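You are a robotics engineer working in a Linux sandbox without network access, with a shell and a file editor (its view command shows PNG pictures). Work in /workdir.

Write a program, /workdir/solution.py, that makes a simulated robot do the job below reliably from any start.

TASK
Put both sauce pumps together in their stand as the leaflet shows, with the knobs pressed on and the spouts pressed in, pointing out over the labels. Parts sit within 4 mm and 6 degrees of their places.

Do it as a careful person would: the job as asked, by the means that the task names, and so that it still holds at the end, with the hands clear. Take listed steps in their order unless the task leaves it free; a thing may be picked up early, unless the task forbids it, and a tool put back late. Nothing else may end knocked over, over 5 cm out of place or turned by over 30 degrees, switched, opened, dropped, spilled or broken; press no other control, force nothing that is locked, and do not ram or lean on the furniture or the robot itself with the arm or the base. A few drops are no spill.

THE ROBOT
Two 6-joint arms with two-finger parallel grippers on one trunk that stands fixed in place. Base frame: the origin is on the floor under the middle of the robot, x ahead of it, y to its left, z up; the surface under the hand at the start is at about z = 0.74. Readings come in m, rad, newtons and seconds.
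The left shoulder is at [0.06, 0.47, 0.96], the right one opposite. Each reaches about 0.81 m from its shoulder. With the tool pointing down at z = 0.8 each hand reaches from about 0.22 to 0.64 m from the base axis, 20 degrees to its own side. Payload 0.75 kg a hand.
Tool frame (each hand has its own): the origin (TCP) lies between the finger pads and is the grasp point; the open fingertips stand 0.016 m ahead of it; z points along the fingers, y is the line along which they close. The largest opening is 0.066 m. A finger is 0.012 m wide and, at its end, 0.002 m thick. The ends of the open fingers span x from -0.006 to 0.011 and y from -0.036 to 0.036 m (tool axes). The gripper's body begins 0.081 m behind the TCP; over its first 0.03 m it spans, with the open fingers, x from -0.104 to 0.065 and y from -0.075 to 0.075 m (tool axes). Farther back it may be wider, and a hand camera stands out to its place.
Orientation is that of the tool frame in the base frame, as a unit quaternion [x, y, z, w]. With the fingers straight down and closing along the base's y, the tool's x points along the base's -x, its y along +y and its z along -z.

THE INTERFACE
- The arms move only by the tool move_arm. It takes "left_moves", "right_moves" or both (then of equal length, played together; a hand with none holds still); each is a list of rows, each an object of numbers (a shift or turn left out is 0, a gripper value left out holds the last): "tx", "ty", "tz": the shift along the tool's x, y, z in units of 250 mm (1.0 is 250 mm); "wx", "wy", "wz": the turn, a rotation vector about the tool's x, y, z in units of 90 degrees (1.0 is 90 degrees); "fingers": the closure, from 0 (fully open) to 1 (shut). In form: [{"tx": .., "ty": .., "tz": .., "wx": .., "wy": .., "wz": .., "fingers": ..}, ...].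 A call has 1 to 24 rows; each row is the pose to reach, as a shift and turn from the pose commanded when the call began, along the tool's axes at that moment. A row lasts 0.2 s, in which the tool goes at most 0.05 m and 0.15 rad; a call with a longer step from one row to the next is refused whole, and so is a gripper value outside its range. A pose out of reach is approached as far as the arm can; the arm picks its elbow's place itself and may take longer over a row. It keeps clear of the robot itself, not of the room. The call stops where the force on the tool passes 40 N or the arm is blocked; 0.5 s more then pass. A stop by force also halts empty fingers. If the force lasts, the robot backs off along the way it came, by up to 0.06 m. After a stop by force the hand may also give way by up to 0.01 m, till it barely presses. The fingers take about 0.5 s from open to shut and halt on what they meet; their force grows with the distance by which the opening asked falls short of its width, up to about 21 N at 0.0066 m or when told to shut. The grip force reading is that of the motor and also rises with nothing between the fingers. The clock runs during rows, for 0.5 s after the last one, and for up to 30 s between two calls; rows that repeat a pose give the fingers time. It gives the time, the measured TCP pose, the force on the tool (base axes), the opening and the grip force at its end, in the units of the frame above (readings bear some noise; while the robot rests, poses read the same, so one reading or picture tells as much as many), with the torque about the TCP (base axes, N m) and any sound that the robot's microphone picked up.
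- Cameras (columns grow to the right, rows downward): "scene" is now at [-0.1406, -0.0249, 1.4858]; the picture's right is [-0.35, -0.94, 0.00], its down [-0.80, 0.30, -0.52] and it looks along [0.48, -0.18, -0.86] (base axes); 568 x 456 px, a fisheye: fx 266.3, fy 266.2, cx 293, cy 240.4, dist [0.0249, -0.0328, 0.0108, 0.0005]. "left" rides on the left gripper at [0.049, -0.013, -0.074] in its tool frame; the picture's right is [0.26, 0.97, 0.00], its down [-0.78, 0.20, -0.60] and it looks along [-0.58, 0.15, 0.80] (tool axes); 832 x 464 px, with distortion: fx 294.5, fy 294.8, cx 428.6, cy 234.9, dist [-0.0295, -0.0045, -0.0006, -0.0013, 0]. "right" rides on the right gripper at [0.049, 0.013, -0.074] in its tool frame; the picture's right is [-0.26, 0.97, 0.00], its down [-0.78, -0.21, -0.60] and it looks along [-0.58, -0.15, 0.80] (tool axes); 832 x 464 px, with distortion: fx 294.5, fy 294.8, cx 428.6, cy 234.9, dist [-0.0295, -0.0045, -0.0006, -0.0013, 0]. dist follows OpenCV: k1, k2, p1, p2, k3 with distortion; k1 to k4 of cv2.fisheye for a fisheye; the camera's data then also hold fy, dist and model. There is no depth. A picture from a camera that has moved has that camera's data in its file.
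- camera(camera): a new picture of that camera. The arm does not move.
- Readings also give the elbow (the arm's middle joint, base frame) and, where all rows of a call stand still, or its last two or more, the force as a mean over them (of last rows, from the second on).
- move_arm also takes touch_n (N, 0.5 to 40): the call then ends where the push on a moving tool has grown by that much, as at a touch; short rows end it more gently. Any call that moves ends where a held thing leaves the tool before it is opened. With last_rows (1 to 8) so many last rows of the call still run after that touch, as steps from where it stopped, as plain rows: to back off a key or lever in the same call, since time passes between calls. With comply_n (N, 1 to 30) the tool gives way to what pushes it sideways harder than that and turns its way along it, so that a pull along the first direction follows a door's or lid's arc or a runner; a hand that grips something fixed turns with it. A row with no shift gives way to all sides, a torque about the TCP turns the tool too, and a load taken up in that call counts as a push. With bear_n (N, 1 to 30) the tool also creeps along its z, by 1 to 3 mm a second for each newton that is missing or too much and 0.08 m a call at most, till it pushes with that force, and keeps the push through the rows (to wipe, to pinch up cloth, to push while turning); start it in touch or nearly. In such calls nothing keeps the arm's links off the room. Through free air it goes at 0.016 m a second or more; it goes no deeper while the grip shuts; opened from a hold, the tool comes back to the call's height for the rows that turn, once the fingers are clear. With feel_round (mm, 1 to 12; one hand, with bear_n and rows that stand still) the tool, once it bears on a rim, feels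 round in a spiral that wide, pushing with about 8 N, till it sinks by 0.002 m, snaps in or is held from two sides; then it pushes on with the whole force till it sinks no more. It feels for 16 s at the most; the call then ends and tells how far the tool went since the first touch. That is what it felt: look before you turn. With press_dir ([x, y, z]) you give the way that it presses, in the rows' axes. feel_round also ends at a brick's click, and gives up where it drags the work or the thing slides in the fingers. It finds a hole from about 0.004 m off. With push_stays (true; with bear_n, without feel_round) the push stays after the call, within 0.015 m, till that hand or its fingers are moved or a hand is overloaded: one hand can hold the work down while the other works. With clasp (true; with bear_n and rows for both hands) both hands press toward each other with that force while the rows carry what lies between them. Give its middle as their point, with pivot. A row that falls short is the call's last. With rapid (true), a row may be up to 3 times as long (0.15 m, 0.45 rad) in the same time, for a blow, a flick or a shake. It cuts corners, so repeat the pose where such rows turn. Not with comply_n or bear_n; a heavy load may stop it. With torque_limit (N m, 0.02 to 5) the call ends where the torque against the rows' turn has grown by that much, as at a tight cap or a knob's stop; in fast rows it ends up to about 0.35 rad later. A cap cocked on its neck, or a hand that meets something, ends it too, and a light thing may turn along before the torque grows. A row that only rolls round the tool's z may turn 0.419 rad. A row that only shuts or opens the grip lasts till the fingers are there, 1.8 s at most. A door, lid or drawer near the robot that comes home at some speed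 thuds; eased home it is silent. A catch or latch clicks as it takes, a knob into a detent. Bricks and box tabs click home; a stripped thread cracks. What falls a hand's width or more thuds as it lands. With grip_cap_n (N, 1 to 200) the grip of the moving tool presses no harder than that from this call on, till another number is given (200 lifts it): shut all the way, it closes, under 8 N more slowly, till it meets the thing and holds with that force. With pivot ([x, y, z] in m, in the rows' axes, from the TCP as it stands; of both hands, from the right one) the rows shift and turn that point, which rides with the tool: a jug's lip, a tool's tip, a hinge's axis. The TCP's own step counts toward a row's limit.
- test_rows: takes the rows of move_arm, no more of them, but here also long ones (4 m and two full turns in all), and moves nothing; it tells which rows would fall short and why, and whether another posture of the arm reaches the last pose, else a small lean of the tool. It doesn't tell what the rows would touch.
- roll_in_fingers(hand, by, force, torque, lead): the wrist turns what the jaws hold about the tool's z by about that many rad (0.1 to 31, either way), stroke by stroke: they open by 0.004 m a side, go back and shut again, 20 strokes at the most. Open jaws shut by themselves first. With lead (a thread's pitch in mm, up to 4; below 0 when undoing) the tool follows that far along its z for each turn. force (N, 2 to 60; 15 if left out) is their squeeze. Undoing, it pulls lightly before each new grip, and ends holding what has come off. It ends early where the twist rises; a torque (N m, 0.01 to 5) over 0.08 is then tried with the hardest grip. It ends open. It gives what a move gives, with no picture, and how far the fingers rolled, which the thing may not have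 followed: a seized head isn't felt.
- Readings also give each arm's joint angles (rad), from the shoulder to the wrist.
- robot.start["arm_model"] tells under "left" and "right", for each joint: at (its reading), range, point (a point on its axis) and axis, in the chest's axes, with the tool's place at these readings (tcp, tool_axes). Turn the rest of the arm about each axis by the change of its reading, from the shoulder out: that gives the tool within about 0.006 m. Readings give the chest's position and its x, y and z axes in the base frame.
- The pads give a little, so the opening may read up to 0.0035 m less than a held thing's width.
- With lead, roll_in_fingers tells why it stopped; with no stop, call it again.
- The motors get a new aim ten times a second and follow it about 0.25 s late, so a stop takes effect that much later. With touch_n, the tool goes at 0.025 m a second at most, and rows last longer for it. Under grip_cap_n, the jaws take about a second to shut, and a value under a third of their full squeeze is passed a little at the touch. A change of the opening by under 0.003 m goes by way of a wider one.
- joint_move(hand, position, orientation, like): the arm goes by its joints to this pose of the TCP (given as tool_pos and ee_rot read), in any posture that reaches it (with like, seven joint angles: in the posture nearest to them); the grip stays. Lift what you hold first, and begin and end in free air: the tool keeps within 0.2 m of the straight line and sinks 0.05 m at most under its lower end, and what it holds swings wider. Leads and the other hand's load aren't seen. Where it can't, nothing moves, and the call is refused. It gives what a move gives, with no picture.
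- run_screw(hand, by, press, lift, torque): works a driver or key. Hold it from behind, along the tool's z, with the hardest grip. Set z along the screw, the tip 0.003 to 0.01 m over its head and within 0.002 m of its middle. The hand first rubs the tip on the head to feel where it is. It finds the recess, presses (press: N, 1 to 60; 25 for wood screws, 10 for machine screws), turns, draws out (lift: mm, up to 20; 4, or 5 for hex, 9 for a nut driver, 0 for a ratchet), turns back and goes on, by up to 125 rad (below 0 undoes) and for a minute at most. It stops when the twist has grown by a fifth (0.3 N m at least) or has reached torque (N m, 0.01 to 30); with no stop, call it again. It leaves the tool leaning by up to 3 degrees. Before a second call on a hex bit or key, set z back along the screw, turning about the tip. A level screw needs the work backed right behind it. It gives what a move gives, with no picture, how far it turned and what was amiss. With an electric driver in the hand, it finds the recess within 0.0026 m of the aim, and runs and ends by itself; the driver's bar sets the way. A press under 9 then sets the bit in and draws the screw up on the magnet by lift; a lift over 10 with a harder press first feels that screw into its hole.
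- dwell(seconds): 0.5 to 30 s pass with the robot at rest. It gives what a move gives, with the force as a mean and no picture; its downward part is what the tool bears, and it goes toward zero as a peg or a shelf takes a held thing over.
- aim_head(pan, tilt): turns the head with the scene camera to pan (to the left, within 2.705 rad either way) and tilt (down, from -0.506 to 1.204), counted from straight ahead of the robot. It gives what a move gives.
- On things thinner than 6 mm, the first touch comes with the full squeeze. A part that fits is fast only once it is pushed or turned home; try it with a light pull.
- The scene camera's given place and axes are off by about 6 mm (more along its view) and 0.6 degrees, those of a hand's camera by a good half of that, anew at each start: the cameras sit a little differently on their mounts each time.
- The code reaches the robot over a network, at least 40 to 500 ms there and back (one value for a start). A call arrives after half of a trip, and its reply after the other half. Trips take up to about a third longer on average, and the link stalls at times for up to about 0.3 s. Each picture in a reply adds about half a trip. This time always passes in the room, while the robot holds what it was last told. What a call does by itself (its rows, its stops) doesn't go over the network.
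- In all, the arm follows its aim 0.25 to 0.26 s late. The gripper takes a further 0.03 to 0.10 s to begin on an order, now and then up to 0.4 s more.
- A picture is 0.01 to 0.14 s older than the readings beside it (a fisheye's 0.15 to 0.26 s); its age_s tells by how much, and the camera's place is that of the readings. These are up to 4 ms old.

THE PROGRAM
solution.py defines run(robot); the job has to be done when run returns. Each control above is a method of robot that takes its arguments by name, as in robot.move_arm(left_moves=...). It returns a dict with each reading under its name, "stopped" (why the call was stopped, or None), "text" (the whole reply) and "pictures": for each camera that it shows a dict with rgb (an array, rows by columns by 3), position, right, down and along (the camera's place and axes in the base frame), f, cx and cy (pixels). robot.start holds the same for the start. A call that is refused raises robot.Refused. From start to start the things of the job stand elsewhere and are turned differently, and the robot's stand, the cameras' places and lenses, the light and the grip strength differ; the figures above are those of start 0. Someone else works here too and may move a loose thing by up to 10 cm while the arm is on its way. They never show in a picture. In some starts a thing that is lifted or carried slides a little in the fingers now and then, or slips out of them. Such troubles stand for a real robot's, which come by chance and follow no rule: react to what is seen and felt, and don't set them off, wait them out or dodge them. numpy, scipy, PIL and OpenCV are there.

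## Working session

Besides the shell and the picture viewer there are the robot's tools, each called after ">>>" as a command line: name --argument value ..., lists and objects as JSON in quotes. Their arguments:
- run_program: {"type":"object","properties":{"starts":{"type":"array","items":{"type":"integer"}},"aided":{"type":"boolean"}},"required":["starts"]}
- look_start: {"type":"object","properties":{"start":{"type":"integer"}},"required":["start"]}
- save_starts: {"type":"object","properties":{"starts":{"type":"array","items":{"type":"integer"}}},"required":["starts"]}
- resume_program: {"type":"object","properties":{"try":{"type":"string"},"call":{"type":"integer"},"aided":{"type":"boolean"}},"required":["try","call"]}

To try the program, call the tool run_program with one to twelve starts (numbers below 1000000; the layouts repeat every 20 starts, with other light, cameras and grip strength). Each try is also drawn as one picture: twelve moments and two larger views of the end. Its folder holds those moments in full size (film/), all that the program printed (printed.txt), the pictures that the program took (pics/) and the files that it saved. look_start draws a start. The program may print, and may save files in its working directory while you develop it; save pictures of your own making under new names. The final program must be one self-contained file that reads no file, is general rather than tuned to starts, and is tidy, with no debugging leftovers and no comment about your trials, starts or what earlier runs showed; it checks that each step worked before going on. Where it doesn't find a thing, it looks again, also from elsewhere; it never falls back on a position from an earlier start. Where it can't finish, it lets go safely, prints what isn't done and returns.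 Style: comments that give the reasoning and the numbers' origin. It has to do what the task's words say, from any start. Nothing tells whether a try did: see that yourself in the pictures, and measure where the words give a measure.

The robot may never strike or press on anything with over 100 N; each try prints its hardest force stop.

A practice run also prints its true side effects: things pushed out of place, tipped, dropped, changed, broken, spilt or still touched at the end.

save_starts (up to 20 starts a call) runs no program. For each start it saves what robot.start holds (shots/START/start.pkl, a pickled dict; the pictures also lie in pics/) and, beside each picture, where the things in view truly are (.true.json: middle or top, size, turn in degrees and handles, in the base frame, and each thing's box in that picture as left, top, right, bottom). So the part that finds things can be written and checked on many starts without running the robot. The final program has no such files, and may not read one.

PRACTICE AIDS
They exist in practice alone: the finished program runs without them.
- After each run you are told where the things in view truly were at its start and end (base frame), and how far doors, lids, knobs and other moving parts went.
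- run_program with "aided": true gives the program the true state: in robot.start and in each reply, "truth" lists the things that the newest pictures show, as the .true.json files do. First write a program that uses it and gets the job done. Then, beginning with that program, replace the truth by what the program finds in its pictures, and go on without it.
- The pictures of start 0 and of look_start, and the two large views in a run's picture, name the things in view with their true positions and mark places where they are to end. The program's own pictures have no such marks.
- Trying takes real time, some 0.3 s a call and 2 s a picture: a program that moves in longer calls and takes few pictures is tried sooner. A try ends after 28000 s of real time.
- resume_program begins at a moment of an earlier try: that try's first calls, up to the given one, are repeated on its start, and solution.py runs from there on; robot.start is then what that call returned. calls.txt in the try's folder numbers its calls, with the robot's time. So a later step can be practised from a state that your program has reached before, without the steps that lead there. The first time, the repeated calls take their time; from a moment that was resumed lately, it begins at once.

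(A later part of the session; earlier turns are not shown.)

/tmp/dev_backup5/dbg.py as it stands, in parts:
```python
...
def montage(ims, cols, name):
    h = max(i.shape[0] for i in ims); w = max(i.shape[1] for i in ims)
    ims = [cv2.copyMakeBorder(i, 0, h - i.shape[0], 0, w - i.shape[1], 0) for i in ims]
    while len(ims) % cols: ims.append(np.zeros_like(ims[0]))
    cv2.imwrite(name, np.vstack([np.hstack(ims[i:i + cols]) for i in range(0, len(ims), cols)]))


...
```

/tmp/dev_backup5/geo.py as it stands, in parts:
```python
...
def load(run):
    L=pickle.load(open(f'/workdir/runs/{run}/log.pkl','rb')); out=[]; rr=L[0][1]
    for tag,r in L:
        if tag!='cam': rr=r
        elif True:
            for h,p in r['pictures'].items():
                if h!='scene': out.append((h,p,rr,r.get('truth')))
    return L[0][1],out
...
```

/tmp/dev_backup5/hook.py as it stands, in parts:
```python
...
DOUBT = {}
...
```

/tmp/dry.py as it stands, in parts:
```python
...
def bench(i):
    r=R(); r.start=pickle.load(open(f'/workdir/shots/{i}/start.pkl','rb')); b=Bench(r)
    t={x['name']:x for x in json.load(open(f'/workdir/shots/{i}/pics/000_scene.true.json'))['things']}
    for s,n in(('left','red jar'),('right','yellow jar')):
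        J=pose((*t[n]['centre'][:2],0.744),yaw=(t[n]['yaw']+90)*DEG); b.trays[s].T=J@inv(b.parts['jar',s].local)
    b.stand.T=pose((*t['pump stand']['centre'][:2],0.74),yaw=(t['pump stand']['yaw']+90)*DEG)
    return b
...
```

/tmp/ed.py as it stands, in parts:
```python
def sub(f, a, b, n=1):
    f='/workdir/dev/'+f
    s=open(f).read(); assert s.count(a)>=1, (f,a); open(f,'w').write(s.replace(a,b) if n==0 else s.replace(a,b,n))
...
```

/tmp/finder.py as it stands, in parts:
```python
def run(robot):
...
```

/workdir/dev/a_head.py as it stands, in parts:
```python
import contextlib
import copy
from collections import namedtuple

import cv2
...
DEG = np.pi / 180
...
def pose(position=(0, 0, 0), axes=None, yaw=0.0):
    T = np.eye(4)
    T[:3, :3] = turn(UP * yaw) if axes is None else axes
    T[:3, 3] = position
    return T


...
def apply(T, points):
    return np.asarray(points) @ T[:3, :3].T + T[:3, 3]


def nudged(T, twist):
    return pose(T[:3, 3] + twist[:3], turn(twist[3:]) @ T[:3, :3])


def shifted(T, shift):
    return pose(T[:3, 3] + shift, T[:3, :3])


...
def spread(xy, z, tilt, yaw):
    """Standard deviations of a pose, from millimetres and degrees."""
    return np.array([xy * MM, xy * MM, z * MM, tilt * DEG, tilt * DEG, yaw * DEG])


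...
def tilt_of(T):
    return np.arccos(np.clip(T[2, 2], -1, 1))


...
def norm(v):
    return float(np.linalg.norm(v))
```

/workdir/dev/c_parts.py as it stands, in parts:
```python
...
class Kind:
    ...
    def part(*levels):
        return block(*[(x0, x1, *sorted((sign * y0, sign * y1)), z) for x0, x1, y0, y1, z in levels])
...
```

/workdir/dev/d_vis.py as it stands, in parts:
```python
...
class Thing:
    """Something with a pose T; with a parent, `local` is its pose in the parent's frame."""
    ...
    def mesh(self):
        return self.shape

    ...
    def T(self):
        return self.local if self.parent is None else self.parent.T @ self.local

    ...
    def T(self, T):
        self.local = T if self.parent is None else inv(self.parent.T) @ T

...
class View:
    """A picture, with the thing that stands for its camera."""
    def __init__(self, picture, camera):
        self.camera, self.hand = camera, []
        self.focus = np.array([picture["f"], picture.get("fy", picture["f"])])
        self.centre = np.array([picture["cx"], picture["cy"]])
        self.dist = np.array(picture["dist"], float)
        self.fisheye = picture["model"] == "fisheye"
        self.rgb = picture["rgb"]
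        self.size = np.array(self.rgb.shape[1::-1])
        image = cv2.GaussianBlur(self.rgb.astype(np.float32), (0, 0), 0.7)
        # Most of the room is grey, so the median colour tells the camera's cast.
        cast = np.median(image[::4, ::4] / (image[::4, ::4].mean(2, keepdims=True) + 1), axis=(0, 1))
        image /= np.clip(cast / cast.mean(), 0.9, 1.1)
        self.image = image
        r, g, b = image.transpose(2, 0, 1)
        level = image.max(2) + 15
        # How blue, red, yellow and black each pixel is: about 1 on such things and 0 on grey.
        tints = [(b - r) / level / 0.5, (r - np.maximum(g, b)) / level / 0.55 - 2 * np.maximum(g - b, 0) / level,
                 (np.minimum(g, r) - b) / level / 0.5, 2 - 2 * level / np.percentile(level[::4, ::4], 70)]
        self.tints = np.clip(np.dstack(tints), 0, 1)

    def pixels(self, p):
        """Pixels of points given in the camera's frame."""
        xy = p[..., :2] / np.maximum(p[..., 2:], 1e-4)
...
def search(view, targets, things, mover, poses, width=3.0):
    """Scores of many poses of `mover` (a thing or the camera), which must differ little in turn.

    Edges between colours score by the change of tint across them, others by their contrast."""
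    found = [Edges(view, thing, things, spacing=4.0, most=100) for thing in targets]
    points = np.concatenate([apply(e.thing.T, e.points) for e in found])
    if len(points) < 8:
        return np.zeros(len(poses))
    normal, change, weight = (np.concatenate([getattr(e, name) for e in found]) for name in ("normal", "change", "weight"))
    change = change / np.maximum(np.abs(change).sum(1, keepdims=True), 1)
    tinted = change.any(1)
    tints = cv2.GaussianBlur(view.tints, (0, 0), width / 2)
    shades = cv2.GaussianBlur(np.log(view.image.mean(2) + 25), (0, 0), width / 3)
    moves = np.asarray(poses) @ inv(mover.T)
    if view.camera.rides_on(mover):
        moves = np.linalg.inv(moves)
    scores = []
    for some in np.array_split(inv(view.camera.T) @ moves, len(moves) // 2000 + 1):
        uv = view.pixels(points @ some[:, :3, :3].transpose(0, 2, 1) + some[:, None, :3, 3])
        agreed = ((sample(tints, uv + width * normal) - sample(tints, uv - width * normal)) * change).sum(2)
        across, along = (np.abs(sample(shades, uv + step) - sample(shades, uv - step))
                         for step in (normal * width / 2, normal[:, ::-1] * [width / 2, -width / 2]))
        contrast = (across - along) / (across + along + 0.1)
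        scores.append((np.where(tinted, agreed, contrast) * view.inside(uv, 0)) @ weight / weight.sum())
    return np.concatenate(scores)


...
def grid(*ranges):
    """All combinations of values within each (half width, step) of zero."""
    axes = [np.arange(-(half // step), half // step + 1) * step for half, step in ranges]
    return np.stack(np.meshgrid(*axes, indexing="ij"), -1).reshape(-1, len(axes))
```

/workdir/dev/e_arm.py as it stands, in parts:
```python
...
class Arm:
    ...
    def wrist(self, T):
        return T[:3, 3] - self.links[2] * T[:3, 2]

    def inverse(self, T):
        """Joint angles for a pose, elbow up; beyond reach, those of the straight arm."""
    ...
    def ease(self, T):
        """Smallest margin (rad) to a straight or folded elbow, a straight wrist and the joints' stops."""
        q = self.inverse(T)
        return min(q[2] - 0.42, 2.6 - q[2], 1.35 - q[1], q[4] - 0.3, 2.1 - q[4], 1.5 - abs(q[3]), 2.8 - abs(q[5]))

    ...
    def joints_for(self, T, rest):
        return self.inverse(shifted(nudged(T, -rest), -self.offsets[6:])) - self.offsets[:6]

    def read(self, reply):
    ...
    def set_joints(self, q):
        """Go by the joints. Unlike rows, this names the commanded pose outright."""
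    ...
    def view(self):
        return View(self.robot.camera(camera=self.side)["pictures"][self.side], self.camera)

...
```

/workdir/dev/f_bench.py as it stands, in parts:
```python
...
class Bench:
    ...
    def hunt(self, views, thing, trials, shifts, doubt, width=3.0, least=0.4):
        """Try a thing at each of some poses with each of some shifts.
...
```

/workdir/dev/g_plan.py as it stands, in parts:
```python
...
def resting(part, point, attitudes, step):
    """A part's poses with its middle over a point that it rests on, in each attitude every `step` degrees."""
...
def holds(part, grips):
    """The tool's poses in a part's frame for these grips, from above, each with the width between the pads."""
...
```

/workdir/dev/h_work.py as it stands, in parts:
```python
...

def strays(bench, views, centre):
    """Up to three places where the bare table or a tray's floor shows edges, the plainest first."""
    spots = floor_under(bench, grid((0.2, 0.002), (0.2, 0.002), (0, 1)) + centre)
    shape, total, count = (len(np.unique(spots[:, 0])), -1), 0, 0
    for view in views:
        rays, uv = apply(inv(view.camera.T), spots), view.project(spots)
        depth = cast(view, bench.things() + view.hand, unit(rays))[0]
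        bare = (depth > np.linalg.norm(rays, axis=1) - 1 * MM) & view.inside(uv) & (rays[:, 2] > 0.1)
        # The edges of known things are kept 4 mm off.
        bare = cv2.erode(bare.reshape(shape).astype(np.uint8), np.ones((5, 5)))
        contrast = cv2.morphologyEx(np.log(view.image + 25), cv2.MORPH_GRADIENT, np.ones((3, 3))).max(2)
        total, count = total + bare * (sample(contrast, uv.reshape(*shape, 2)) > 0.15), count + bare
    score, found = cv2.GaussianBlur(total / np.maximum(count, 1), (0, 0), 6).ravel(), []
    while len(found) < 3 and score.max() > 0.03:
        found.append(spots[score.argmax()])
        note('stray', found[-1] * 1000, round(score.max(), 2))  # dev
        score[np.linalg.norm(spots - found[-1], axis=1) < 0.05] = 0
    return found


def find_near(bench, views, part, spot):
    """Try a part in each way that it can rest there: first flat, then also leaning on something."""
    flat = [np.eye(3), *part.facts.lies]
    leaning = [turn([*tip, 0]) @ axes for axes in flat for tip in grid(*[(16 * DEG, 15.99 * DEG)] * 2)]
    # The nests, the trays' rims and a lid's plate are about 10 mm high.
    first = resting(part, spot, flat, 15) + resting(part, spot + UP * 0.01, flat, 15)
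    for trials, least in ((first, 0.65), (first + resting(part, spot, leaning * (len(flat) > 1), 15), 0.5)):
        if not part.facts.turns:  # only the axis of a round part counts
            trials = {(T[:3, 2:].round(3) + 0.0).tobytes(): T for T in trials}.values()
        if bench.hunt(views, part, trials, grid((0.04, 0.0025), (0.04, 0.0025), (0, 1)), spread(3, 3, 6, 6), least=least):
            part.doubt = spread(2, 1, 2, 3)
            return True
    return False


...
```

```bash
cd /workdir; sed -n '1,75p' runs/023_start58/notes.txt | grep -v "File\|^    \|^$\|Traceback\|\^\^" | sed 's/ t=[0-9]* r=[0-9]*//; s/  */ /g' | cut -c1-170 | head -60
```

```text
[4] hunt stand 21 trials [0.6 0.58 0.58 0.58 0.54 0.27 0.24 0.42] 0.6 [591.67 -56.9 765. ] [ 0. -22.26]
[6] survey left [ 0.79 767.35] [0. 0.]
[8] survey left [ 0.64 903.1 ] [ 0.44 298.75]
[11] survey right [ 0.81 824.7 ] [0. 0.]
[13] survey right [ 0.61 964.1 ] [ 0.5 313.5]
[14] stand off [-195.47 2.53 0. -0. 0. 22.73]
[14] pull right 0.016
[16] right hand [-0.53 0.6 -0.48 0.19 -0.07 -0.15] sd [0.84 0.49 0.24 0.07 0.14 0.12] [ 0.72 387.9 ]
[16] stand [-0.5 -0.04 -0. 0. 0. 0.29] sd [0.63 0.3 0.03 0.03 0.03 0.17] [ 0.73 176.85]
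[16] needed stand [ 0.73 176.85]
[18] right hand [-0.31 0.08 0.19 -0.14 0.16 0.02] sd [0.17 0.14 0.24 0.09 0.14 0.09] [ 0.7 248.2]
[18] needed stand [ 0.69 150.25]
[19] reach [0.26 0.98 0.38]
[20] gap 0.0159
[21] pull [-52.05 3.12 0.25 -0.08 -0.25 0.67] [15.6, 2.7, -3.7] [ 78.75 -28.79 12.48 16.6 8.69 -4.69]
[22] pull [-33.94 2.27 -0.14 -0.13 -0.31 0.44] [15.4, 0.9, -3.8] [ 83.04 -27.99 12.8 16.8 8.16 -8.68]
[23] pull [-16.65 1.15 -0.72 -0.15 -0.3 0.16] [15.1, 1.1, -3.3] [ 87.4 -30.67 20.68 17.95 3.35 -8.97]
[24] pull [ 0.87 0.11 -1.09 0.01 -0.26 0.17] [14.8, 1.0, -7.6] [ 84.51 -28.05 18.01 25.61 4.36 -19.55]
[32] right hand [0.42 0.52 0.81 0.14 0.14 0.17] sd [0.57 0.32 0.35 0.07 0.11 0.07] [ 0.71 465.85]
[32] left hand [-0.83 -1.73 -0.2 0.01 0.1 0.15] sd [0.51 0.35 0.36 0.07 0.09 0.06] [ 0.74 631.4 ]
[32] stand [ 0.3 2.04 -0. 0. -0. -0.5 ] sd [0.29 0.22 0.01 0.01 0.01 0.09] [ 0.72 576.75]
[32] needed stand [ 0.72 576.75]
[32] TROUBLE 0 the stand is not at the work place
<run_path>.Trouble: the stand is not at the work place
[32] truth 
[32] all 
[34] stand off [-124.89 0.6 0. -0. 0. 23.4 ]
[34] pull right 0.042
[34] making room
[37] right hand [-0.76 -1.82 0.61 0.01 0.26 -0.6 ] sd [0.4 0.29 0.15 0.05 0.08 0.05] [ 0.71 611.9 ]
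[37] stand [ 0.52 0.66 -0.01 0. 0. 0.1 ] sd [0.34 0.22 0.03 0.03 0.03 0.13] [ 0.73 240.35]
[37] needed stand [ 0.73 240.35]
[39] right hand [-1.67 -2.11 -0.6 -0.05 0.16 -0.06] sd [0.1 0.13 0.1 0.07 0.09 0.07] [ 0.7 411.75]
[39] needed stand [ 0.64 207.7 ]
[40] !!! right hand out of reach, approached as far as the arm can: row 3 (row 3: joint 2 at its end (1 is at the shoulder); short by 0.008 m and 0.0 rad)
[40] reach [-3.91 -3.58 18.29]
[40] TROUBLE 1 something is in the right hand's way
<run_path>.Trouble: something is in the right hand's way
[40] truth 
[40] all 
[43] stand off [-125.41 -0.06 0.01 -0. -0. 23.3 ]
[43] pull right 0.042
[45] right hand [ 1.55 2.25 3.04 0.48 -0.26 -0.14] sd [0.41 0.3 0.17 0.05 0.08 0.05] [ 0.74 619.5 ]
[45] stand [-0.21 0.08 -0. 0. -0. 0.07] sd [0.33 0.22 0.03 0.03 0.03 0.13] [ 0.75 248.55]
[45] needed stand [ 0.75 248.55]
[47] right hand [-1.36 -1.76 -2.87 -0.44 0.29 0.08] sd [0.14 0.17 0.13 0.09 0.09 0.09] [ 0.73 468.3 ]
[47] needed stand [ 0.68 205.85]
[48] reach [-4.63 0.39 20.17]
[48] TROUBLE 2 something is in the right hand's way
<run_path>.Trouble: something is in the right hand's way
[48] truth 
```

```bash
cd /workdir; sed -n 95,226p dev/e_arm.py
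```

```text
        """Smallest margin (rad) to a straight or folded elbow, a straight wrist and the joints' stops."""
        q = self.inverse(T)
        return min(q[2] - 0.42, 2.6 - q[2], 1.35 - q[1], q[4] - 0.3, 2.1 - q[4], 1.5 - abs(q[3]), 2.8 - abs(q[5]))

    def within_reach(self, T):
        """The pose, drawn toward the shoulder if the wrist would be over 0.585 m from it."""
        w = self.wrist(T) - self.shoulder
        excess = norm(w[:2]) - np.sqrt(0.585 ** 2 - w[2] ** 2)
        return shifted(T, -unit(w * [1, 1, 0]) * max(excess, 0))

    def modelled(self, q):
        T, J = self.forward(q + self.offsets[:6])
        return shifted(T, self.offsets[6:]), J

    def joints_for(self, T, rest):
        return self.inverse(shifted(nudged(T, -rest), -self.offsets[6:])) - self.offsets[:6]

    def read(self, reply):
        self.reply = reply
        axes = Rotation.from_quat(reply[self.side + "_ee_rot"]).as_matrix()
        self.q = self.inverse(pose(reply[self.side + "_tool_pos"], axes))
        self.gap = reply[self.side + "_finger_gap"]
        self.snapped |= "snap" in str(reply.get("heard"))
        self.tool.T = nudged(self.modelled(self.q)[0], self.rest)
        for tip, stub, sign in zip(self.tips, self.stubs, (1, -1)):
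            tip.local = stub.local = pose((0, sign * self.gap / 2, 0))

    def learn(self, sightings=None):
        """Fit the offsets to all poses that pictures have shown, the present one last."""
        others = [(q, T) for q, T in self.sightings if norm(q - self.q) > 0.15]
        self.sightings = sightings or others + [(self.q, self.tool.T)]
        # The offsets explain a pose to about 1.5 mm and 0.4 degrees.
        weight = 1 / spread(1.5, 1.5, 0.4, 0.4)
        prior = 1 / np.array([0.03] * 3 + [0.07] * 3 + [0.015, 0.015, 0.004])
        for _ in range(2):
            rows, errors = [np.diag(prior)], [-prior * self.offsets]
            for q, seen in self.sightings:
                T, J = self.modelled(q)
                rows.append(np.c_[J, np.eye(6, 3)] * weight[:, None])
                errors.append(twist_between(T, seen) * weight)
            self.offsets += np.linalg.lstsq(np.vstack(rows), np.concatenate(errors), rcond=None)[0]
        q, seen = self.sightings[-1]
        self.rest = twist_between(self.modelled(q)[0], seen)
        self.read(self.reply)

    def take_in(self, reply):
        """Read a move's reply. A stop leaves both arms commanded to poses that no reading tells."""
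        for arm in (self, self.partner):
            arm.read(reply)
            if reply["stopped"]:
                arm.command, arm.adrift = arm.q + droop(arm.q), True

    def set_joints(self, q):
        """Go by the joints. Unlike rows, this names the commanded pose outright."""
        command = q + droop(q)
        T = self.forward(command)[0]
        reply = self.robot.joint_move(hand=self.side, position=T[:3, 3].tolist(),
                                      orientation=Rotation.from_matrix(T[:3, :3]).as_quat().tolist(),
                                      like=list(self.reply[self.side + "_joint angles"]))
        self.command, self.adrift = command, False
        self.take_in(reply)

    def jump(self, T):
        """Go to a pose from any posture."""
        self.rest = np.zeros(6)
        self.set_joints(self.joints_for(T, self.rest))

    def between(self, A, B, share):
        """A pose on the way from A to B; the wrist goes straight, and so stays within reach."""
        axes = turn(twist_between(A, B)[3:] * share) @ A[:3, :3]
        return pose(self.wrist(A) * (1 - share) + self.wrist(B) * share + self.links[2] * axes[:, 2], axes)

    def move(self, *goals, step=0.03):
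        """Take the tool through the goals, at most `step` a row and slower toward the end."""
        poses = [self.tool.T]
        for goal in goals:
            start, way = poses[-1], twist_between(poses[-1], goal)
            count = int(max(norm(way[:3]) / step, norm(way[3:]) / 0.11)) + 1
            shares = np.arange(1, count + 1) / count
            if goal is goals[-1] and norm(way[:3]) > 0.01 * count:
                shares = np.r_[shares[:-1], 1 - 0.4 / count, 1 - 0.1 / count, 1]
            poses += [self.between(start, goal, share) for share in shares]
        # What a picture showed beyond the offsets holds only near the place where it was taken.
        rests = [self.rest * np.exp(-(norm(twist_between(poses[0], T) * [1, 1, 1, 0.2, 0.2, 0.2]) / 0.15) ** 2)
                 for T in poses[1:]]
        path = [self.joints_for(T, rest) for T, rest in zip(poses[1:], rests)]
        self.rest = rests[-1]
        self.follow(path)

    def lead(self):
        """How far the commands now lead the joints, beyond the droop."""
        return self.command - droop(self.q) - self.q

    def follow(self, path):
        """Take the joints along a path, each aim leading by the play in its joint's direction."""
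        at, lead, aims = self.q, np.zeros(6), []
        for q in path:
            # Each call's aim is about 1 mrad off at random; a joint with less to go is left to its friction.
            moving = np.abs(q - at) > 1e-3
            lead = np.where(moving, np.sign(q - at) * play(q), lead)
            if not aims and (np.abs(lead - self.lead()) > play(q)).any():
                aims.append(at + 0.7 * lead)  # all joints then set off together
            at = np.where(moving, q, at)
            aims.append(at + lead)
        self.aim(aims + aims[-1:])

    def calls(self, commands):
        """The rows that give these commands, 24 to a call; a step too long for one row gets several."""
        poses = [self.forward(self.command)[0]]
        for command in commands:
            A, way = poses[-1], twist_between(poses[-1], self.forward(command)[0])
            count = int(max(norm(way[:3]) / 0.048, norm(way[3:]) / 0.145)) + 1
            poses += [nudged(A, way * (k + 1) / count) for k in range(count)]
        for first in range(0, len(poses) - 1, 24):
            steps = [twist_between(np.eye(4), inv(poses[first]) @ T) for T in poses[first + 1:first + 25]]
            yield [dict(zip(("tx", "ty", "tz", "wx", "wy", "wz"), (step / np.repeat([0.25, np.pi / 2], 3)).tolist()),
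                        fingers=1 - self.opening / OPEN) for step in steps]

    def aim(self, aims, partner_aims=()):
        """Give the motors these aims in turn; the other arm may get as many, if all steps are short."""
        plans = {arm: [q + droop(q) for q in qs] for arm, qs in ((self, aims), (self.partner, partner_aims)) if qs}
        for arm in plans:
            if arm.adrift:
                with contextlib.suppress(self.robot.Refused):
                    arm.set_joints(arm.q)
                note('  anchored', arm.side, not arm.adrift)  # dev
        for call in zip(*[arm.calls(commands) for arm, commands in plans.items()]):
            reply = self.robot.move_arm(**{arm.side + "_moves": rows for arm, rows in zip(plans, call)})
            self.take_in(reply)
            if reply["stopped"]:
                self.check_load()
                raise Trouble(reply["stopped"])
```

```bash
cd /workdir; sed -n 226,232p dev/e_arm.py; sed -n 25,42p dev/e_arm.py; sed -n 83,93p dev/e_arm.py; grep -h "reach \[\|!!!\|anchored" runs/023_start58/notes.txt | sed 's/ t=[0-9]* r=[0-9]*//; s/  */ /g' | cut -c1-150 | head -24; python - <<'E'
import pickle,numpy as np
np.set_printoptions(precision=3,suppress=True,linewidth=200)
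L=pickle.load(open('/workdir/runs/023_start58/log.pkl','rb'))
for c,n,k,r in L:
    if c in (19,38,40,41,48,55,71): print(c,n,np.array(r['right_joint angles']),r['right_tool_pos'],r['right_ft_force'],r['stopped'])
print([ (j['range']) for j in pickle.load(open('/workdir/shots/18/start.pkl','rb'))['arm_model']['right']['joints']])
E
grep -l "out of reach" runs/0{19,2}*/notes.txt
```

```text
                raise Trouble(reply["stopped"])
        for arm, commands in plans.items():
            arm.command = commands[-1]
        self.check_load()

    def check_load(self):
        """The fingers shut further if a part has slipped out."""
def droop(q):
    """How far (rad) the joints' commands must lead them to bear the arm's own weight.

    The figures here and in `play` are fitted to commands and readings of moves in free air."""
    upper, fore, hand = np.sin(np.cumsum(q[[1, 2, 4]]))
    return np.array([0, -5.2 - 17.2 * upper - 5.5 * fore, -0.9 - 8 * fore, 6.9 * np.sin(q[3]), -3.5 * hand, 0]) * 1e-3


def play(q):
    """How far (rad) a command must lead beyond the droop, either way, to overcome the friction."""
    return np.array([2.55, 6.9 + 12.2 * np.sin(q[1]), 6.3, 2.0, 2.7, 2.5]) * 1e-3


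def tool_axes(azimuth, lean):
    """Fingers down, then leaning to point along the azimuth, closing level across it."""
    return turn(UP * azimuth) @ turn([0, -lean, 0]) @ np.diag([-1.0, 1.0, -1.0])


    def inverse(self, T):
        """Joint angles for a pose, elbow up; beyond reach, those of the straight arm."""
        w = self.wrist(T) - self.shoulder
        upper, fore = self.links[:2]
        elbow = np.arccos(np.clip((w @ w - upper ** 2 - fore ** 2) / (2 * upper * fore), -1, 1))
        waist = np.arctan2(w[1], w[0])
        shoulder = np.arctan2(norm(w[:2]), w[2]) - np.arctan2(fore * np.sin(elbow), upper + fore * np.cos(elbow))
        M = (turn(UP * waist) @ turn([0, shoulder + elbow, 0])).T @ T[:3, :3]
        return np.array([waist, shoulder, elbow, np.arctan2(M[1, 2], M[0, 2]),
                         np.arccos(np.clip(M[2, 2], -1, 1)), np.arctan2(M[2, 1], -M[2, 0])])

[19] reach [0.26 0.98 0.38]
[40] !!! right hand out of reach, approached as far as the arm can: row 3 (row 3: joint 2 at its end (1 is at the shoulder); short by 0.008 m and 0.0 
[40] reach [-3.91 -3.58 18.29]
[48] reach [-4.63 0.39 20.17]
[55] reach [-4.98 -1.05 20.32]
[63] reach [-4.46 -0.09 19.85]
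[71] reach [-2.77 -0.17 17.85]
[82] reach [-0.19 0.39 -0.04]
[196] reach [ 0.28 1.02 -0.32]
[242] reach [-1.33 0.24 18.7 ]
[253] reach [-3.48 -0.97 18.66]
[264] reach [-3.19 0.64 16.91]
[275] reach [ 1. 1.96 -0.14]
[276] reach [0.77 0.73 0.28]
[381] reach [-1.57 -1.76 18.5 ]
19 move_arm [ 0.654  0.981  0.     0.956  0.243  0.899 -0.766] [0.5322, -0.0601, 0.7833] [-0.5, 1.5, 1.3] None
38 move_arm [ 0.908  1.227  0.     0.368 -0.478  1.482  1.264] [0.511, -0.041, 0.82] [-4.7, -4.8, 1.2] None
40 move_arm [ 0.908  1.23   0.     0.405 -0.483  1.45   1.272] [0.5111, -0.0421, 0.8086] [-3.3, -3.9, 0.5] None
41 move_arm [ 0.908  1.234  0.     0.396 -0.483  1.452  1.272] [0.5114, -0.0417, 0.8088] [-4.2, -5.0, 1.2] None
48 move_arm [ 0.913  1.206  0.     0.447 -0.483  1.421  1.285] [0.5099, -0.0388, 0.8107] [0.2, -0.3, 0.8] None
55 move_arm [ 0.911  1.203  0.     0.45  -0.485  1.421  1.283] [0.5102, -0.0399, 0.8108] [-1.9, -1.6, 1.0] None
71 move_arm [ 0.555  0.592  0.     1.642 -0.051  0.967 -0.058] [0.44, -0.2446, 0.7921] [-2.1, -1.7, 1.6] None
runs/023_start58/notes.txtTraceback (most recent call last):
  File "<stdin>", line 6, in <module>
KeyError: 'joints'
```

```bash
cd /workdir; python - <<'E'
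import pickle,numpy as np
m=pickle.load(open('/workdir/shots/18/start.pkl','rb'))['arm_model']['right']
for k,v in m.items():
    print(k, v if not isinstance(v,list) or not isinstance(v[0],dict) else [j['range'] for j in v])
L=pickle.load(open('/workdir/runs/023_start58/log.pkl','rb'))
print([r['text'] for c,n,k,r in L if c==40][0][:700]); print([list(r) for c,n,k,r in L if c==40])
E
sed -n 48,82p dev/e_arm.py
```

```text
at [0.47037, 0.05812, 0.0, 1.70554, -0.0014, 1.39399, 0.46688]
range [[-3.05433, 3.05433], [-1.81514, 1.22173], [0.0, 0.0], [0.03491, 3.10669], [-3.05433, 3.05433], [-1.8326, 2.19911], [-3.05433, 3.05433]]
point [[0.06, -0.47, -0.0481], [0.06, -0.47, 0.0], [0.06, -0.47, 0.0], [0.1286, -0.4351, 0.296], [0.3035, -0.3462, 0.2577], [0.391, -0.3017, 0.2385], [0.3896, -0.3026, 0.1338]]
axis [[0.0, 0.0, 1.0], [-0.4532, 0.8914, 0.0], [0.0, 0.0, 0.0], [-0.4532, 0.8914, 0.0], [0.8749, 0.4448, -0.1918], [-0.4534, 0.8913, -0.0013], [-0.0138, -0.0085, -0.9999]]
slides [False, False, False, False, False, False, False]
tcp [0.3883, -0.3034, 0.0388]
tool_axes [[-0.9999, -0.0029, 0.013], [-0.003, 1.0, -0.0085], [-0.013, -0.0085, -0.9999]]
t: 83.9
left_tool_pos: [0.3599, 0.3303, 1.0001]
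left_ee_rot: [0.014, 1.0, -0.001, -0.025]
left_ft_force: [3.4, -1.3, -0.8]
left_moment: [-0.01, -0.06, -0.03]
left_finger_gap: 0.0656
left_grip_force: 0.0
left_joint angles: [0.424, -0.042, 0.0, 1.824, 0.021, 1.408, 0.391]
left_elbow: [0.1038, 0.4505, 1.2604]
right_tool_pos: [0.5111, -0.0421, 0.8086]
right_ee_rot: [0.155, 0.958, -0.086, 0.225]
right_ft_force: [-3.3, -3.9, 0.5]
right_moment: [-0.02, 0.09, 0.01]
right_finger_gap: 0.0657
right_grip_force: 0.0
right_joint angles: [0.908, 1.23, 0.0, 0.405, -0.483, 1.45, 1.272]
right_elbow: [0.2452, -0.2308, 1.0033]
right hand out of reach, approached as far as the arm can: row 3 (row 3: joint 2 at i
[['stopped', 'text', 't', 'left_tool_pos', 'left_ee_rot', 'left_ft_force', 'left_moment', 'left_finger_gap', 'left_grip_force', 'left_joint angles', 'left_elbow', 'right_tool_pos', 'right_ee_rot', 'right_ft_force', 'right_moment', 'right_finger_gap', 'right_grip_force', 'right_joint angles', 'right_elbow', 'right hand out of reach, approached as far as the arm can', "right joints allow a turn about the tool's z of", 'chest position', 'chest axes', 'head pan, tilt', 'truth']]
class Arm:
    """One arm: where its tool truly is, and moves that allow for friction and offsets."""

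    def __init__(self, robot, side):
        self.robot, self.side, self.partner = robot, side, None
        self.outward = 1 if side == "left" else -1
        model = robot.start["arm_model"][side]
        points = np.array(model["point"] + [model["tcp"]])[[1, 3, 5, 7]]
        self.shoulder = points[0] + robot.start["chest position"]
        self.links = np.linalg.norm(np.diff(points, axis=0), axis=1)
        self.tool = Thing(side + " hand", body_mesh())
        self.tips, self.stubs = zip(*[[Thing("finger", mesh, parent=self.tool) for mesh in finger_meshes(sign)]
                                      for sign in (1, -1)])
        self.offsets = np.zeros(9)  # of the joints' zeros, and of the shoulder's place
        self.rest = np.zeros(6)  # what the offsets left unexplained in the last picture
        self.sightings = []
        self.opening, self.held, self.width, self.snapped = OPEN, None, 0.0, False
        self.read(robot.start)
        self.command, self.adrift = self.q, True  # adrift: the pose that rows count from is not known
        self.mount = inv(self.tool.T) @ camera_pose(robot.start["pictures"][side])
        self.camera = Thing(side + " camera", None, self.mount, self.tool)

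    def forward(self, q):
        """The tool's pose and Jacobian at the joint angles q."""
        T, frames = pose(self.shoulder), []
        for angle, axis, length in zip(q, (2, 1, 1, 2, 1, 2), (0, *self.links[:2], 0, 0, self.links[2])):
            frames.append((T[:3, 3], T[:3, axis]))
            axes = turn(np.eye(3)[axis] * angle)
            T = T @ pose(axes[:, 2] * length, axes)
        places, axes = map(np.array, zip(*frames))
        return T, np.c_[np.cross(axes, T[:3, 3] - places), axes].T

    def wrist(self, T):
        return T[:3, 3] - self.links[2] * T[:3, 2]
```

```bash
cd /workdir; export OMP_NUM_THREADS=1; python - <<'E'
import pickle,glob,numpy as np
np.set_printoptions(precision=3,suppress=True,linewidth=200)
O=[];M=[]
for d in sorted(glob.glob('/workdir/runs/02[0-2]*')):
    s=sorted(glob.glob(d+'/state*.pkl'))
    if not s: continue
    st=pickle.load(open(s[-1],'rb')); O+=[a['offsets'] for a in st['arms'].values()]
    L=pickle.load(open(d+'/log.pkl','rb'))
    M.append([max(r[s+'_joint angles'][1] for c,n,k,r in L if 'left_tool_pos' in r) for s in ('left','right')])
print(np.std(O,0),np.abs(O).max(0)); print(np.array(M).T)
E
cat > /tmp/sh.py <<'E'
exec(open('/tmp/dry.py').read().split("if __name__")[0])
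for i in range(20):
    b=bench(i); out=[]
    for k in (('piston','right'),('piston','left'),('barrel','left'),('barrel','right'),('jar','left')):
        p=b.parts[k]; a=b.arms[p.tray.name.split()[0]]
        qs=[(a.inverse(p.T@h)[1],round((np.pi-tilt_of(p.T@h))/DEG)) for h,w in holds(p,p.facts.grips[:1]) if a.ease(p.T@h)>0]
        out.append('%.2f/%d'%min(qs))
    if i<10: print(i,out)
E
python /tmp/sh.py
```

```text
[0.014 0.003 0.006 0.046 0.023 0.039 0.01  0.005 0.001] [0.039 0.008 0.021 0.101 0.049 0.087 0.024 0.013 0.003]
[[0.976 1.011 1.065 0.998 0.946 0.981 1.031 1.03  0.993 0.984 1.045 0.993 0.958 0.995 1.047 0.998 1.012 1.033 0.983 0.925 0.935 0.932 0.909 0.944]
 [1.035 1.126 0.963 1.126 0.976 0.873 1.147 1.086 1.105 1.068 1.03  0.972 0.911 0.99  1.045 1.107 1.164 0.895 0.913 0.339 1.08  1.011 0.96  0.981]]
0 ['1.14/50', '1.03/40', '1.04/45', '0.96/45', '0.90/45']
1 ['1.11/50', '0.98/40', '1.02/40', '0.92/40', '0.87/50']
2 ['1.14/50', '0.89/40', '1.04/45', '0.85/45', '0.91/45']
3 ['1.15/50', '0.98/40', '1.04/45', '0.92/40', '0.90/50']
4 ['1.14/50', '0.91/35', '1.04/45', '0.83/40', '0.90/45']
5 ['1.14/50', '0.95/40', '1.04/45', '0.86/40', '0.91/45']
6 ['1.10/45', '1.00/40', '1.01/45', '0.94/40', '0.89/40']
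7 ['1.10/45', '0.99/40', '1.01/45', '0.92/40', '0.89/40']
8 ['1.14/50', '0.94/40', '1.04/45', '0.87/45', '0.90/45']
9 ['1.14/50', '0.96/45', '1.04/45', '0.90/40', '0.90/45']
```

```bash
cd /workdir; export OMP_NUM_THREADS=1; grep -h -A1 "===== piston of the yellow" runs/021_start2[3-6]/notes.txt | grep plan | cut -c1-150; python - <<'E'
import pickle,numpy as np
np.set_printoptions(precision=3,suppress=True,linewidth=200)
L=pickle.load(open('/workdir/runs/021_start24/log.pkl','rb'))
q=np.array([r['left_joint angles'] for c,n,k,r in L if 'left_tool_pos' in r]); p=np.array([r['left_tool_pos'] for c,n,k,r in L if 'left_tool_pos' in r])
i=p[:,0].argmax(); print(q[i],p[i]); i=q[:,1].argmax(); print(q[i],p[i])
exec(open('/tmp/dry.py').read().split("if __name__")[0])
b=bench(4); a=b.arms['left']; print(a.links,a.shoulder)
for j in (p[:,0].argmax(),): 
    r=[r for c,n,k,r in L if 'left_tool_pos' in r][j]; a.read(r); print(a.q)
print(b.parts['piston','right'].at)
E
```

```text
[311 t=485 r=835] plan left lean 40.0 [-0.48  1.22  0.67 -0.07  0.55  0.1 ] [-1.03  0.99  0.9  -0.03  0.57  0.03]
[326 t=639 r=1001] plan left lean 35.0 [-0.46  1.24  0.59 -0.06  0.7   0.1 ] [-1.03  1.    0.84 -0.02  0.7   0.03]
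[314 t=515 r=877] plan left lean 35.0 [-0.47  1.21  0.65 -0.05  0.67  0.08] [-1.02  0.97  0.9  -0.03  0.67  0.05]
[319 t=568 r=906] plan left lean 35.0 [-0.45  1.16  0.75 -0.08  0.62  0.14] [-1.03  0.98  0.87 -0.02  0.69  0.03]
[ 0.384  0.967  0.     0.86  -0.063  0.801  0.18 ] [0.683 0.227 0.832]
[ 0.463  1.031  0.     0.822  0.079  0.684 -0.075] [0.673 0.154 0.815]
[0.31 0.3  0.2 ] [0.06 0.47 0.96]
[-0.38  1.16  0.66  0.06  0.8  -0.18]
[0.68 0.15 0.74]
```

```bash
cd /workdir; python - <<'E'
import pickle,glob,collections,re
C=collections.Counter(); X={}
for f in glob.glob('/workdir/runs/*/log.pkl'):
    try: L=pickle.load(open(f,'rb'))
    except Exception: continue
    for row in L:
        r=row[-1]
        if not isinstance(r,dict): continue
        for k in r:
            k2=re.sub('left|right','S',k); C[k2]+=1; X[k2]=str(r[k])[:140]
for k,n in C.items():
    if n<20000: print(n,k,'|',X[k] if k!='truth' else '')
E
```

```text
19255 t | 985.8
19255 chest position | [-0.0, -0.0001, 0.9599]
19255 chest axes | [[1.0, 0.0, 0.0], [0.0, 1.0, 0.0], [0.0, 0.0, 1.0]]
19255 head pan, tilt | [-0.002, 0.852]
9001 taken | 
19243 S joints allow a turn about the tool's z of | [2.443, -3.491]
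2022 S_mean force | [0.42, 1.17, -0.44]
160 heard | snap
4 stopped in row 6 (S hand) | the held thing left the tool; the commanded pose is now the measured one
1 stopped in row 10 (S hand) | the held thing left the tool; the commanded pose is now the measured one
95 stops so far | 1, the hardest at 40 N
4 stopped in row 2 (S hand) | the force on the tool passed its limit at 40 N (the readings are from after the stop); the commanded pose is now the measured one
4 stopped in row 1 (S hand) | the held thing left the tool; the commanded pose is now the measured one
1 stopped in row 5 (S hand) | the force on the tool passed its limit at 40 N (the readings are from after the stop); the commanded pose is now the measured one
78 pictures | {'right': {'position': array([ 0.4153, -0.1293,  0.9037]), 'right': array([-0.2359,  0.9697,  0.0641]), 'down': array([0.5801, 0.0875, 0.809
3 arm_model | {'left': {'at': [-0.57282, 0.03176, 0.0, 1.54706, -0.00087, 1.59209, -0.5709], 'range': [[-3.05433, 3.05433], [-1.81514, 1.22173], [0.0, 0.0
184 hand | right
184 cp | [ 0.455308   -0.08496216  0.875     ]
184 cR | [[-0.81379768 -0.5         0.29619813]
 [-0.46984631  0.8660254   0.17101007]
 [-0.34202014  0.         -0.93969262]]
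3 S hand out of reach, approached as far as the arm can | row 1 (row 1: the arm would meet the robot's body; short by 0.019 m and 0.035 rad)
1 stopped in row 8 (S hand) | the held thing left the tool; the commanded pose is now the measured one
1 stopped in row 13 (S hand) | the force on the tool changed by as much as was asked; the commanded pose now lies on the row's line, as far along as the tool got
3 stopped in row 4 (S hand) | the force on the tool changed by as much as was asked; the commanded pose now lies on the row's line, as far along as the tool got
1 stopped in row 3 (S hand) | the force on the tool changed by as much as was asked; the commanded pose now lies on the row's line, as far along as the tool got
```

```bash
cd /workdir; export OMP_NUM_THREADS=1; python - <<'E'
import sys; sys.path.insert(0,'/tmp')
from ed import *
A='e_arm.py'
sub(A,'''        q = self.inverse(T)
        return min(''','''        q = self.joints_for(T)
        return min(''')
sub(A,'w = self.wrist(T) - self.shoulder\n        excess','w = self.wrist(T) - self.shoulder - self.offsets[6:]\n        excess')
sub(A,'''    def joints_for(self, T, rest):
        return self.inverse(shifted(nudged(T, -rest), -self.offsets[6:])) - self.offsets[:6]''','''    def joints_for(self, T):
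        return self.inverse(shifted(T, -self.offsets[6:])) - self.offsets[:6]''')
sub(A,'self.set_joints(self.joints_for(T, self.rest))','self.set_joints(self.joints_for(T))')
sub(A,'[self.joints_for(T, rest) for T, rest','[self.joints_for(nudged(T, -rest)) for T, rest')
sub(A,'''A stop leaves both arms commanded to poses that no reading tells."""''','''A stop, or a row that falls short, leaves a commanded pose that no reading tells."""''')
sub(A,'''            if reply["stopped"]:
                arm.command''','''            if reply["stopped"] or f"{arm.side} hand out of reach" in reply["text"]:
                arm.command''')
E
grep -n "joints_for" dev/[a-h]_*.py
cat > /tmp/fv.py <<'E'
import pickle,glob,sys,re,time,os
for f in sorted(glob.glob('/workdir/dev/[a-h]_*.py')): exec(open(f).read())
exec(open('/workdir/dev/dbg.py').read())
np.set_printoptions(precision=2, suppress=True, linewidth=220)
V=os.environ.get('V'); DOUBT={}
def note(*a):
    if V: print('   ',*a)
def show(*a): pass
class R: pass
r=R(); r.start=pickle.load(open('/workdir/shots/0/start.pkl','rb')); B=Bench(r)
def load(path):
    rec,vs,point,truth=pickle.load(open(path,'rb')); b=B
    names={t.name:t for t in (*b.trays.values(),b.stand,*b.parts.values())}
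    for n,(p,local,T,lost) in rec.items():
        t=names[n]; t.parent=names.get(p); t.local=local if (p is None or p in names) else T; t.lost=lost
    views=[]; a=b.arms['left']
    for arm in b.arms.values(): arm.tool.T=pose((0,arm.outward*2,2))
    for pic,T,cam,hand in vs:
        tool=Thing('tool',None,T); v=View(pic,Thing('camera',None,cam,tool)); v.hand=[Thing('finger',f.mesh,l,tool) for f,l in zip(a.tips+a.stubs,hand)]; views.append(v)
    return b,views,point,truth[0] if truth else []
def cases(pattern):
    """first views after each DROP"""
    for d in sorted(glob.glob('/workdir/runs/'+pattern)):
        files=sorted(glob.glob(d+'/views*.pkl')); notes=open(d+'/notes.txt').read()
        for m in re.finditer(r'\[(\d+) [^\]]*\] DROP (\w+) of the (\w+)',notes):
            f=[f for f in files if int(f[-8:-4])>int(m.group(1))]
            if f: yield f[0],(m.group(2),'left' if m.group(3)=='red' else 'right')
def truth_of(b,truth,part):
    """true middle and tilt, in the program's frame"""
    tr=[t for t in truth if 'centre' in t]; known=[p for p in b.parts.values() if not p.lost and p.parent is not None]
    C=np.array([apply(p.T,p.mesh.middle) for p in known]); off=[]
    for t in tr:
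        d=C-t['centre']; k=np.linalg.norm(d,axis=1).argmin()
        if norm(d[k])<.02 and known[k].kind in t['name']: off.append(d[k])
    off=np.median(off,0)
    twins=[apply(p.T,p.mesh.middle) for p in b.parts.values() if p.kind==part.kind and p is not part]
    c=[(np.array(t['centre'])+off,t['tilt']) for t in tr if part.kind in t['name'] and norm(np.array(t['centre'])+off-twins[0])>.02]
    return min(c,key=lambda c:norm(c[0]-part.tray.at)) if c else (np.zeros(3),-1)
E
cat > /tmp/f1.py <<'E'
exec(open('/tmp/fv.py').read())
src=open('/workdir/dev/h_work.py').read(); src=src[src.index('def strays'):src.index('def find_near')].replace('    while len(found)','    MAP[:]=[total/np.maximum(count,1),count>0]\n    while len(found)'); MAP=[]; exec(src)
ims=[]
for f,key in cases('023*'):
    b,views,point,truth=load(f); part=b.parts[key]; c,tilt=truth_of(b,truth,part); t0=time.time()
    S=strays(b,views,point); print(f[17:-4],key[0],len(views),'tilt',tilt,'strays off',[round(norm((s-c)[:2])*1000) for s in S])
    im=np.dstack([MAP[1]*80,MAP[0]*255,MAP[0]*255]).astype(np.uint8); p=(c-point)[:2]/.002+100
    cv2.circle(im,(int(p[1]),int(p[0])),16,(0,0,255),1); im=im[::-1,::-1].copy(); cv2.putText(im,key[0],(2,12),0,.45,(255,255,255)); ims.append(im)
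montage(ims,7,'/tmp/m.png')
E
python /tmp/f1.py
```

```text
dev/e_arm.py:96:        q = self.joints_for(T)
dev/e_arm.py:109:    def joints_for(self, T):
dev/e_arm.py:160:        self.set_joints(self.joints_for(T))
dev/e_arm.py:180:        path = [self.joints_for(nudged(T, -rest)) for T, rest in zip(poses[1:], rests)]
dev/e_arm.py:277:        end = self.joints_for(goal, self.rest) + np.r_[np.clip(lead[0], -0.1, 0.1), lead[1:]]
_start43/views0055 lid 3 tilt 0 strays off [181, 114, 29]
_start43/views0086 spout 3 tilt 6 strays off [88, 12, 200]
_start43/views0167 spout 3 tilt 92 strays off [24, 30, 238]
_start43/views0186 spring 3 tilt 0 strays off [9, 80, 176]
_start43/views0205 lid 3 tilt 0 strays off [34, 25, 107]
_start43/views0223 barrel 2 tilt 0 strays off [281, 205, 189]
_start43/views0250 ball 3 tilt 26 strays off [140, 89, 4]
_start43/views0281 piston 2 tilt 0 strays off [123, 221, 127]
_start44/views0078 spout 3 tilt 1 strays off [90, 258, 239]
_start44/views0125 barrel 2 tilt 0 strays off [222, 91, 140]
_start44/views0149 barrel 3 tilt 0 strays off [244, 180, 214]
_start44/views0173 knob 3 tilt 180 strays off [45, 6, 198]
_start44/views0197 piston 2 tilt 0 strays off [237, 217, 106]
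_start44/views0239 spout 3 tilt 1 strays off [92, 202, 106]
_start44/views0295 ball 3 tilt 38 strays off [196, 6, 64]
_start44/views0321 ball 3 tilt 139 strays off [0, 156, 65]
_start53/views0058 ball 3 tilt 51 strays off [5, 129, 88]
_start53/views0078 spout 3 tilt 110 strays off [21, 254, 31]
_start53/views0115 barrel 2 tilt 0 strays off [223, 137, 93]
_start53/views0143 knob 3 tilt 180 strays off [109, 7, 68]
_start53/views0175 spring 3 tilt 90 strays off [11, 82, 60]
_start53/views0288 piston 2 tilt 0 strays off [121, 270, 141]
_start53/views0345 spring 3 tilt 0 strays off [10, 187, 150]
_start53/views0369 barrel 3 tilt 0 strays off [209, 245, 109]
_start58/views0096 spout 3 tilt 1 strays off [276, 243, 208]
_start58/views0210 piston 2 tilt 103 strays off [226, 173, 181]
_start58/views0291 spring 3 tilt 90 strays off [9, 48, 46]
```

View /tmp/m.png

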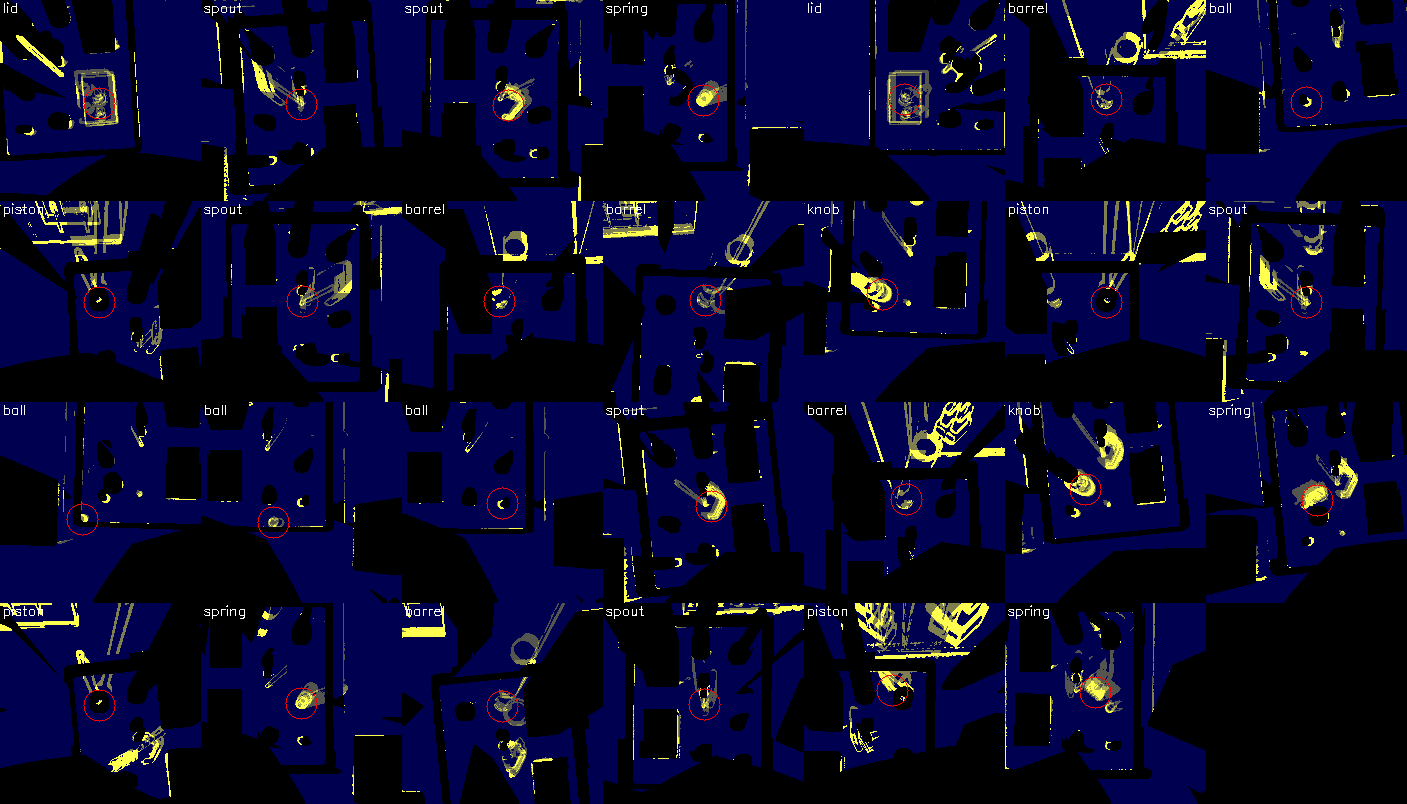

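```bash
cd /workdir; export OMP_NUM_THREADS=1; python - <<'E'
import sys; sys.path.insert(0,'/tmp')
from ed import *
sub('e_arm.py','self.joints_for(goal, self.rest)','self.joints_for(nudged(goal, -self.rest))')
D='d_vis.py'
sub(D,'''        self.tints = np.clip(np.dstack(tints), 0, 1)
''','''        self.tints = np.clip(np.dstack(tints), 0, 1)
        self.blurred = functools.cache(lambda width: (cv2.GaussianBlur(self.tints, (0, 0), width / 2),
                                                      cv2.GaussianBlur(np.log(image.mean(2) + 25), (0, 0), width / 3)))
''')
sub(D,'''    tints = cv2.GaussianBlur(view.tints, (0, 0), width / 2)
    shades = cv2.GaussianBlur(np.log(view.image.mean(2) + 25), (0, 0), width / 3)
''','''    tints, shades = view.blurred(width)
''')
sub('a_head.py','import copy\n','import copy\nimport functools\n')
E
cat > /tmp/f2.py <<'E'
exec(open('/tmp/fv.py').read())
import cProfile,pstats
f,key=list(cases('023_start43'))[2]
b,views,point,truth=load(f); part=b.parts[key]
tr=resting(part,point,[np.eye(3),*part.facts.lies],15)
cProfile.run('b.hunt(views,part,tr,grid((.04,.003),(.04,.003),(0,1)),spread(3,3,6,6))','/tmp/p.out')
pstats.Stats('/tmp/p.out').sort_stats('tottime').print_stats(9)
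E
python /tmp/f2.py | grep -v "^$" | cut -c1-130 | tail -13
```

```text
         378776 function calls (372376 primitive calls) in 8.008 seconds
   Ordered by: internal time
   List reduced from 244 to 9 due to restriction <9>
   ncalls  tottime  percall  cumtime  percall filename:lineno(function)
    17051    1.695    0.000    1.695    0.000 {method 'reduce' of 'numpy.ufunc' objects}
     2721    1.573    0.001    2.343    0.001 <string>:68(pixels)
     1500    1.125    0.001    1.125    0.001 {remap}
      216    0.710    0.003    6.521    0.030 <string>:260(search)
      267    0.626    0.002    1.411    0.005 <string>:95(cast)
     5529    0.279    0.000    0.279    0.000 {method 'nonzero' of 'numpy.ndarray' objects}
      534    0.187    0.000    0.550    0.001 <string>:86(inside)
      267    0.172    0.001    2.019    0.008 <string>:128(__init__)
      648    0.151    0.000    0.739    0.001 <string>:279(<genexpr>)
```

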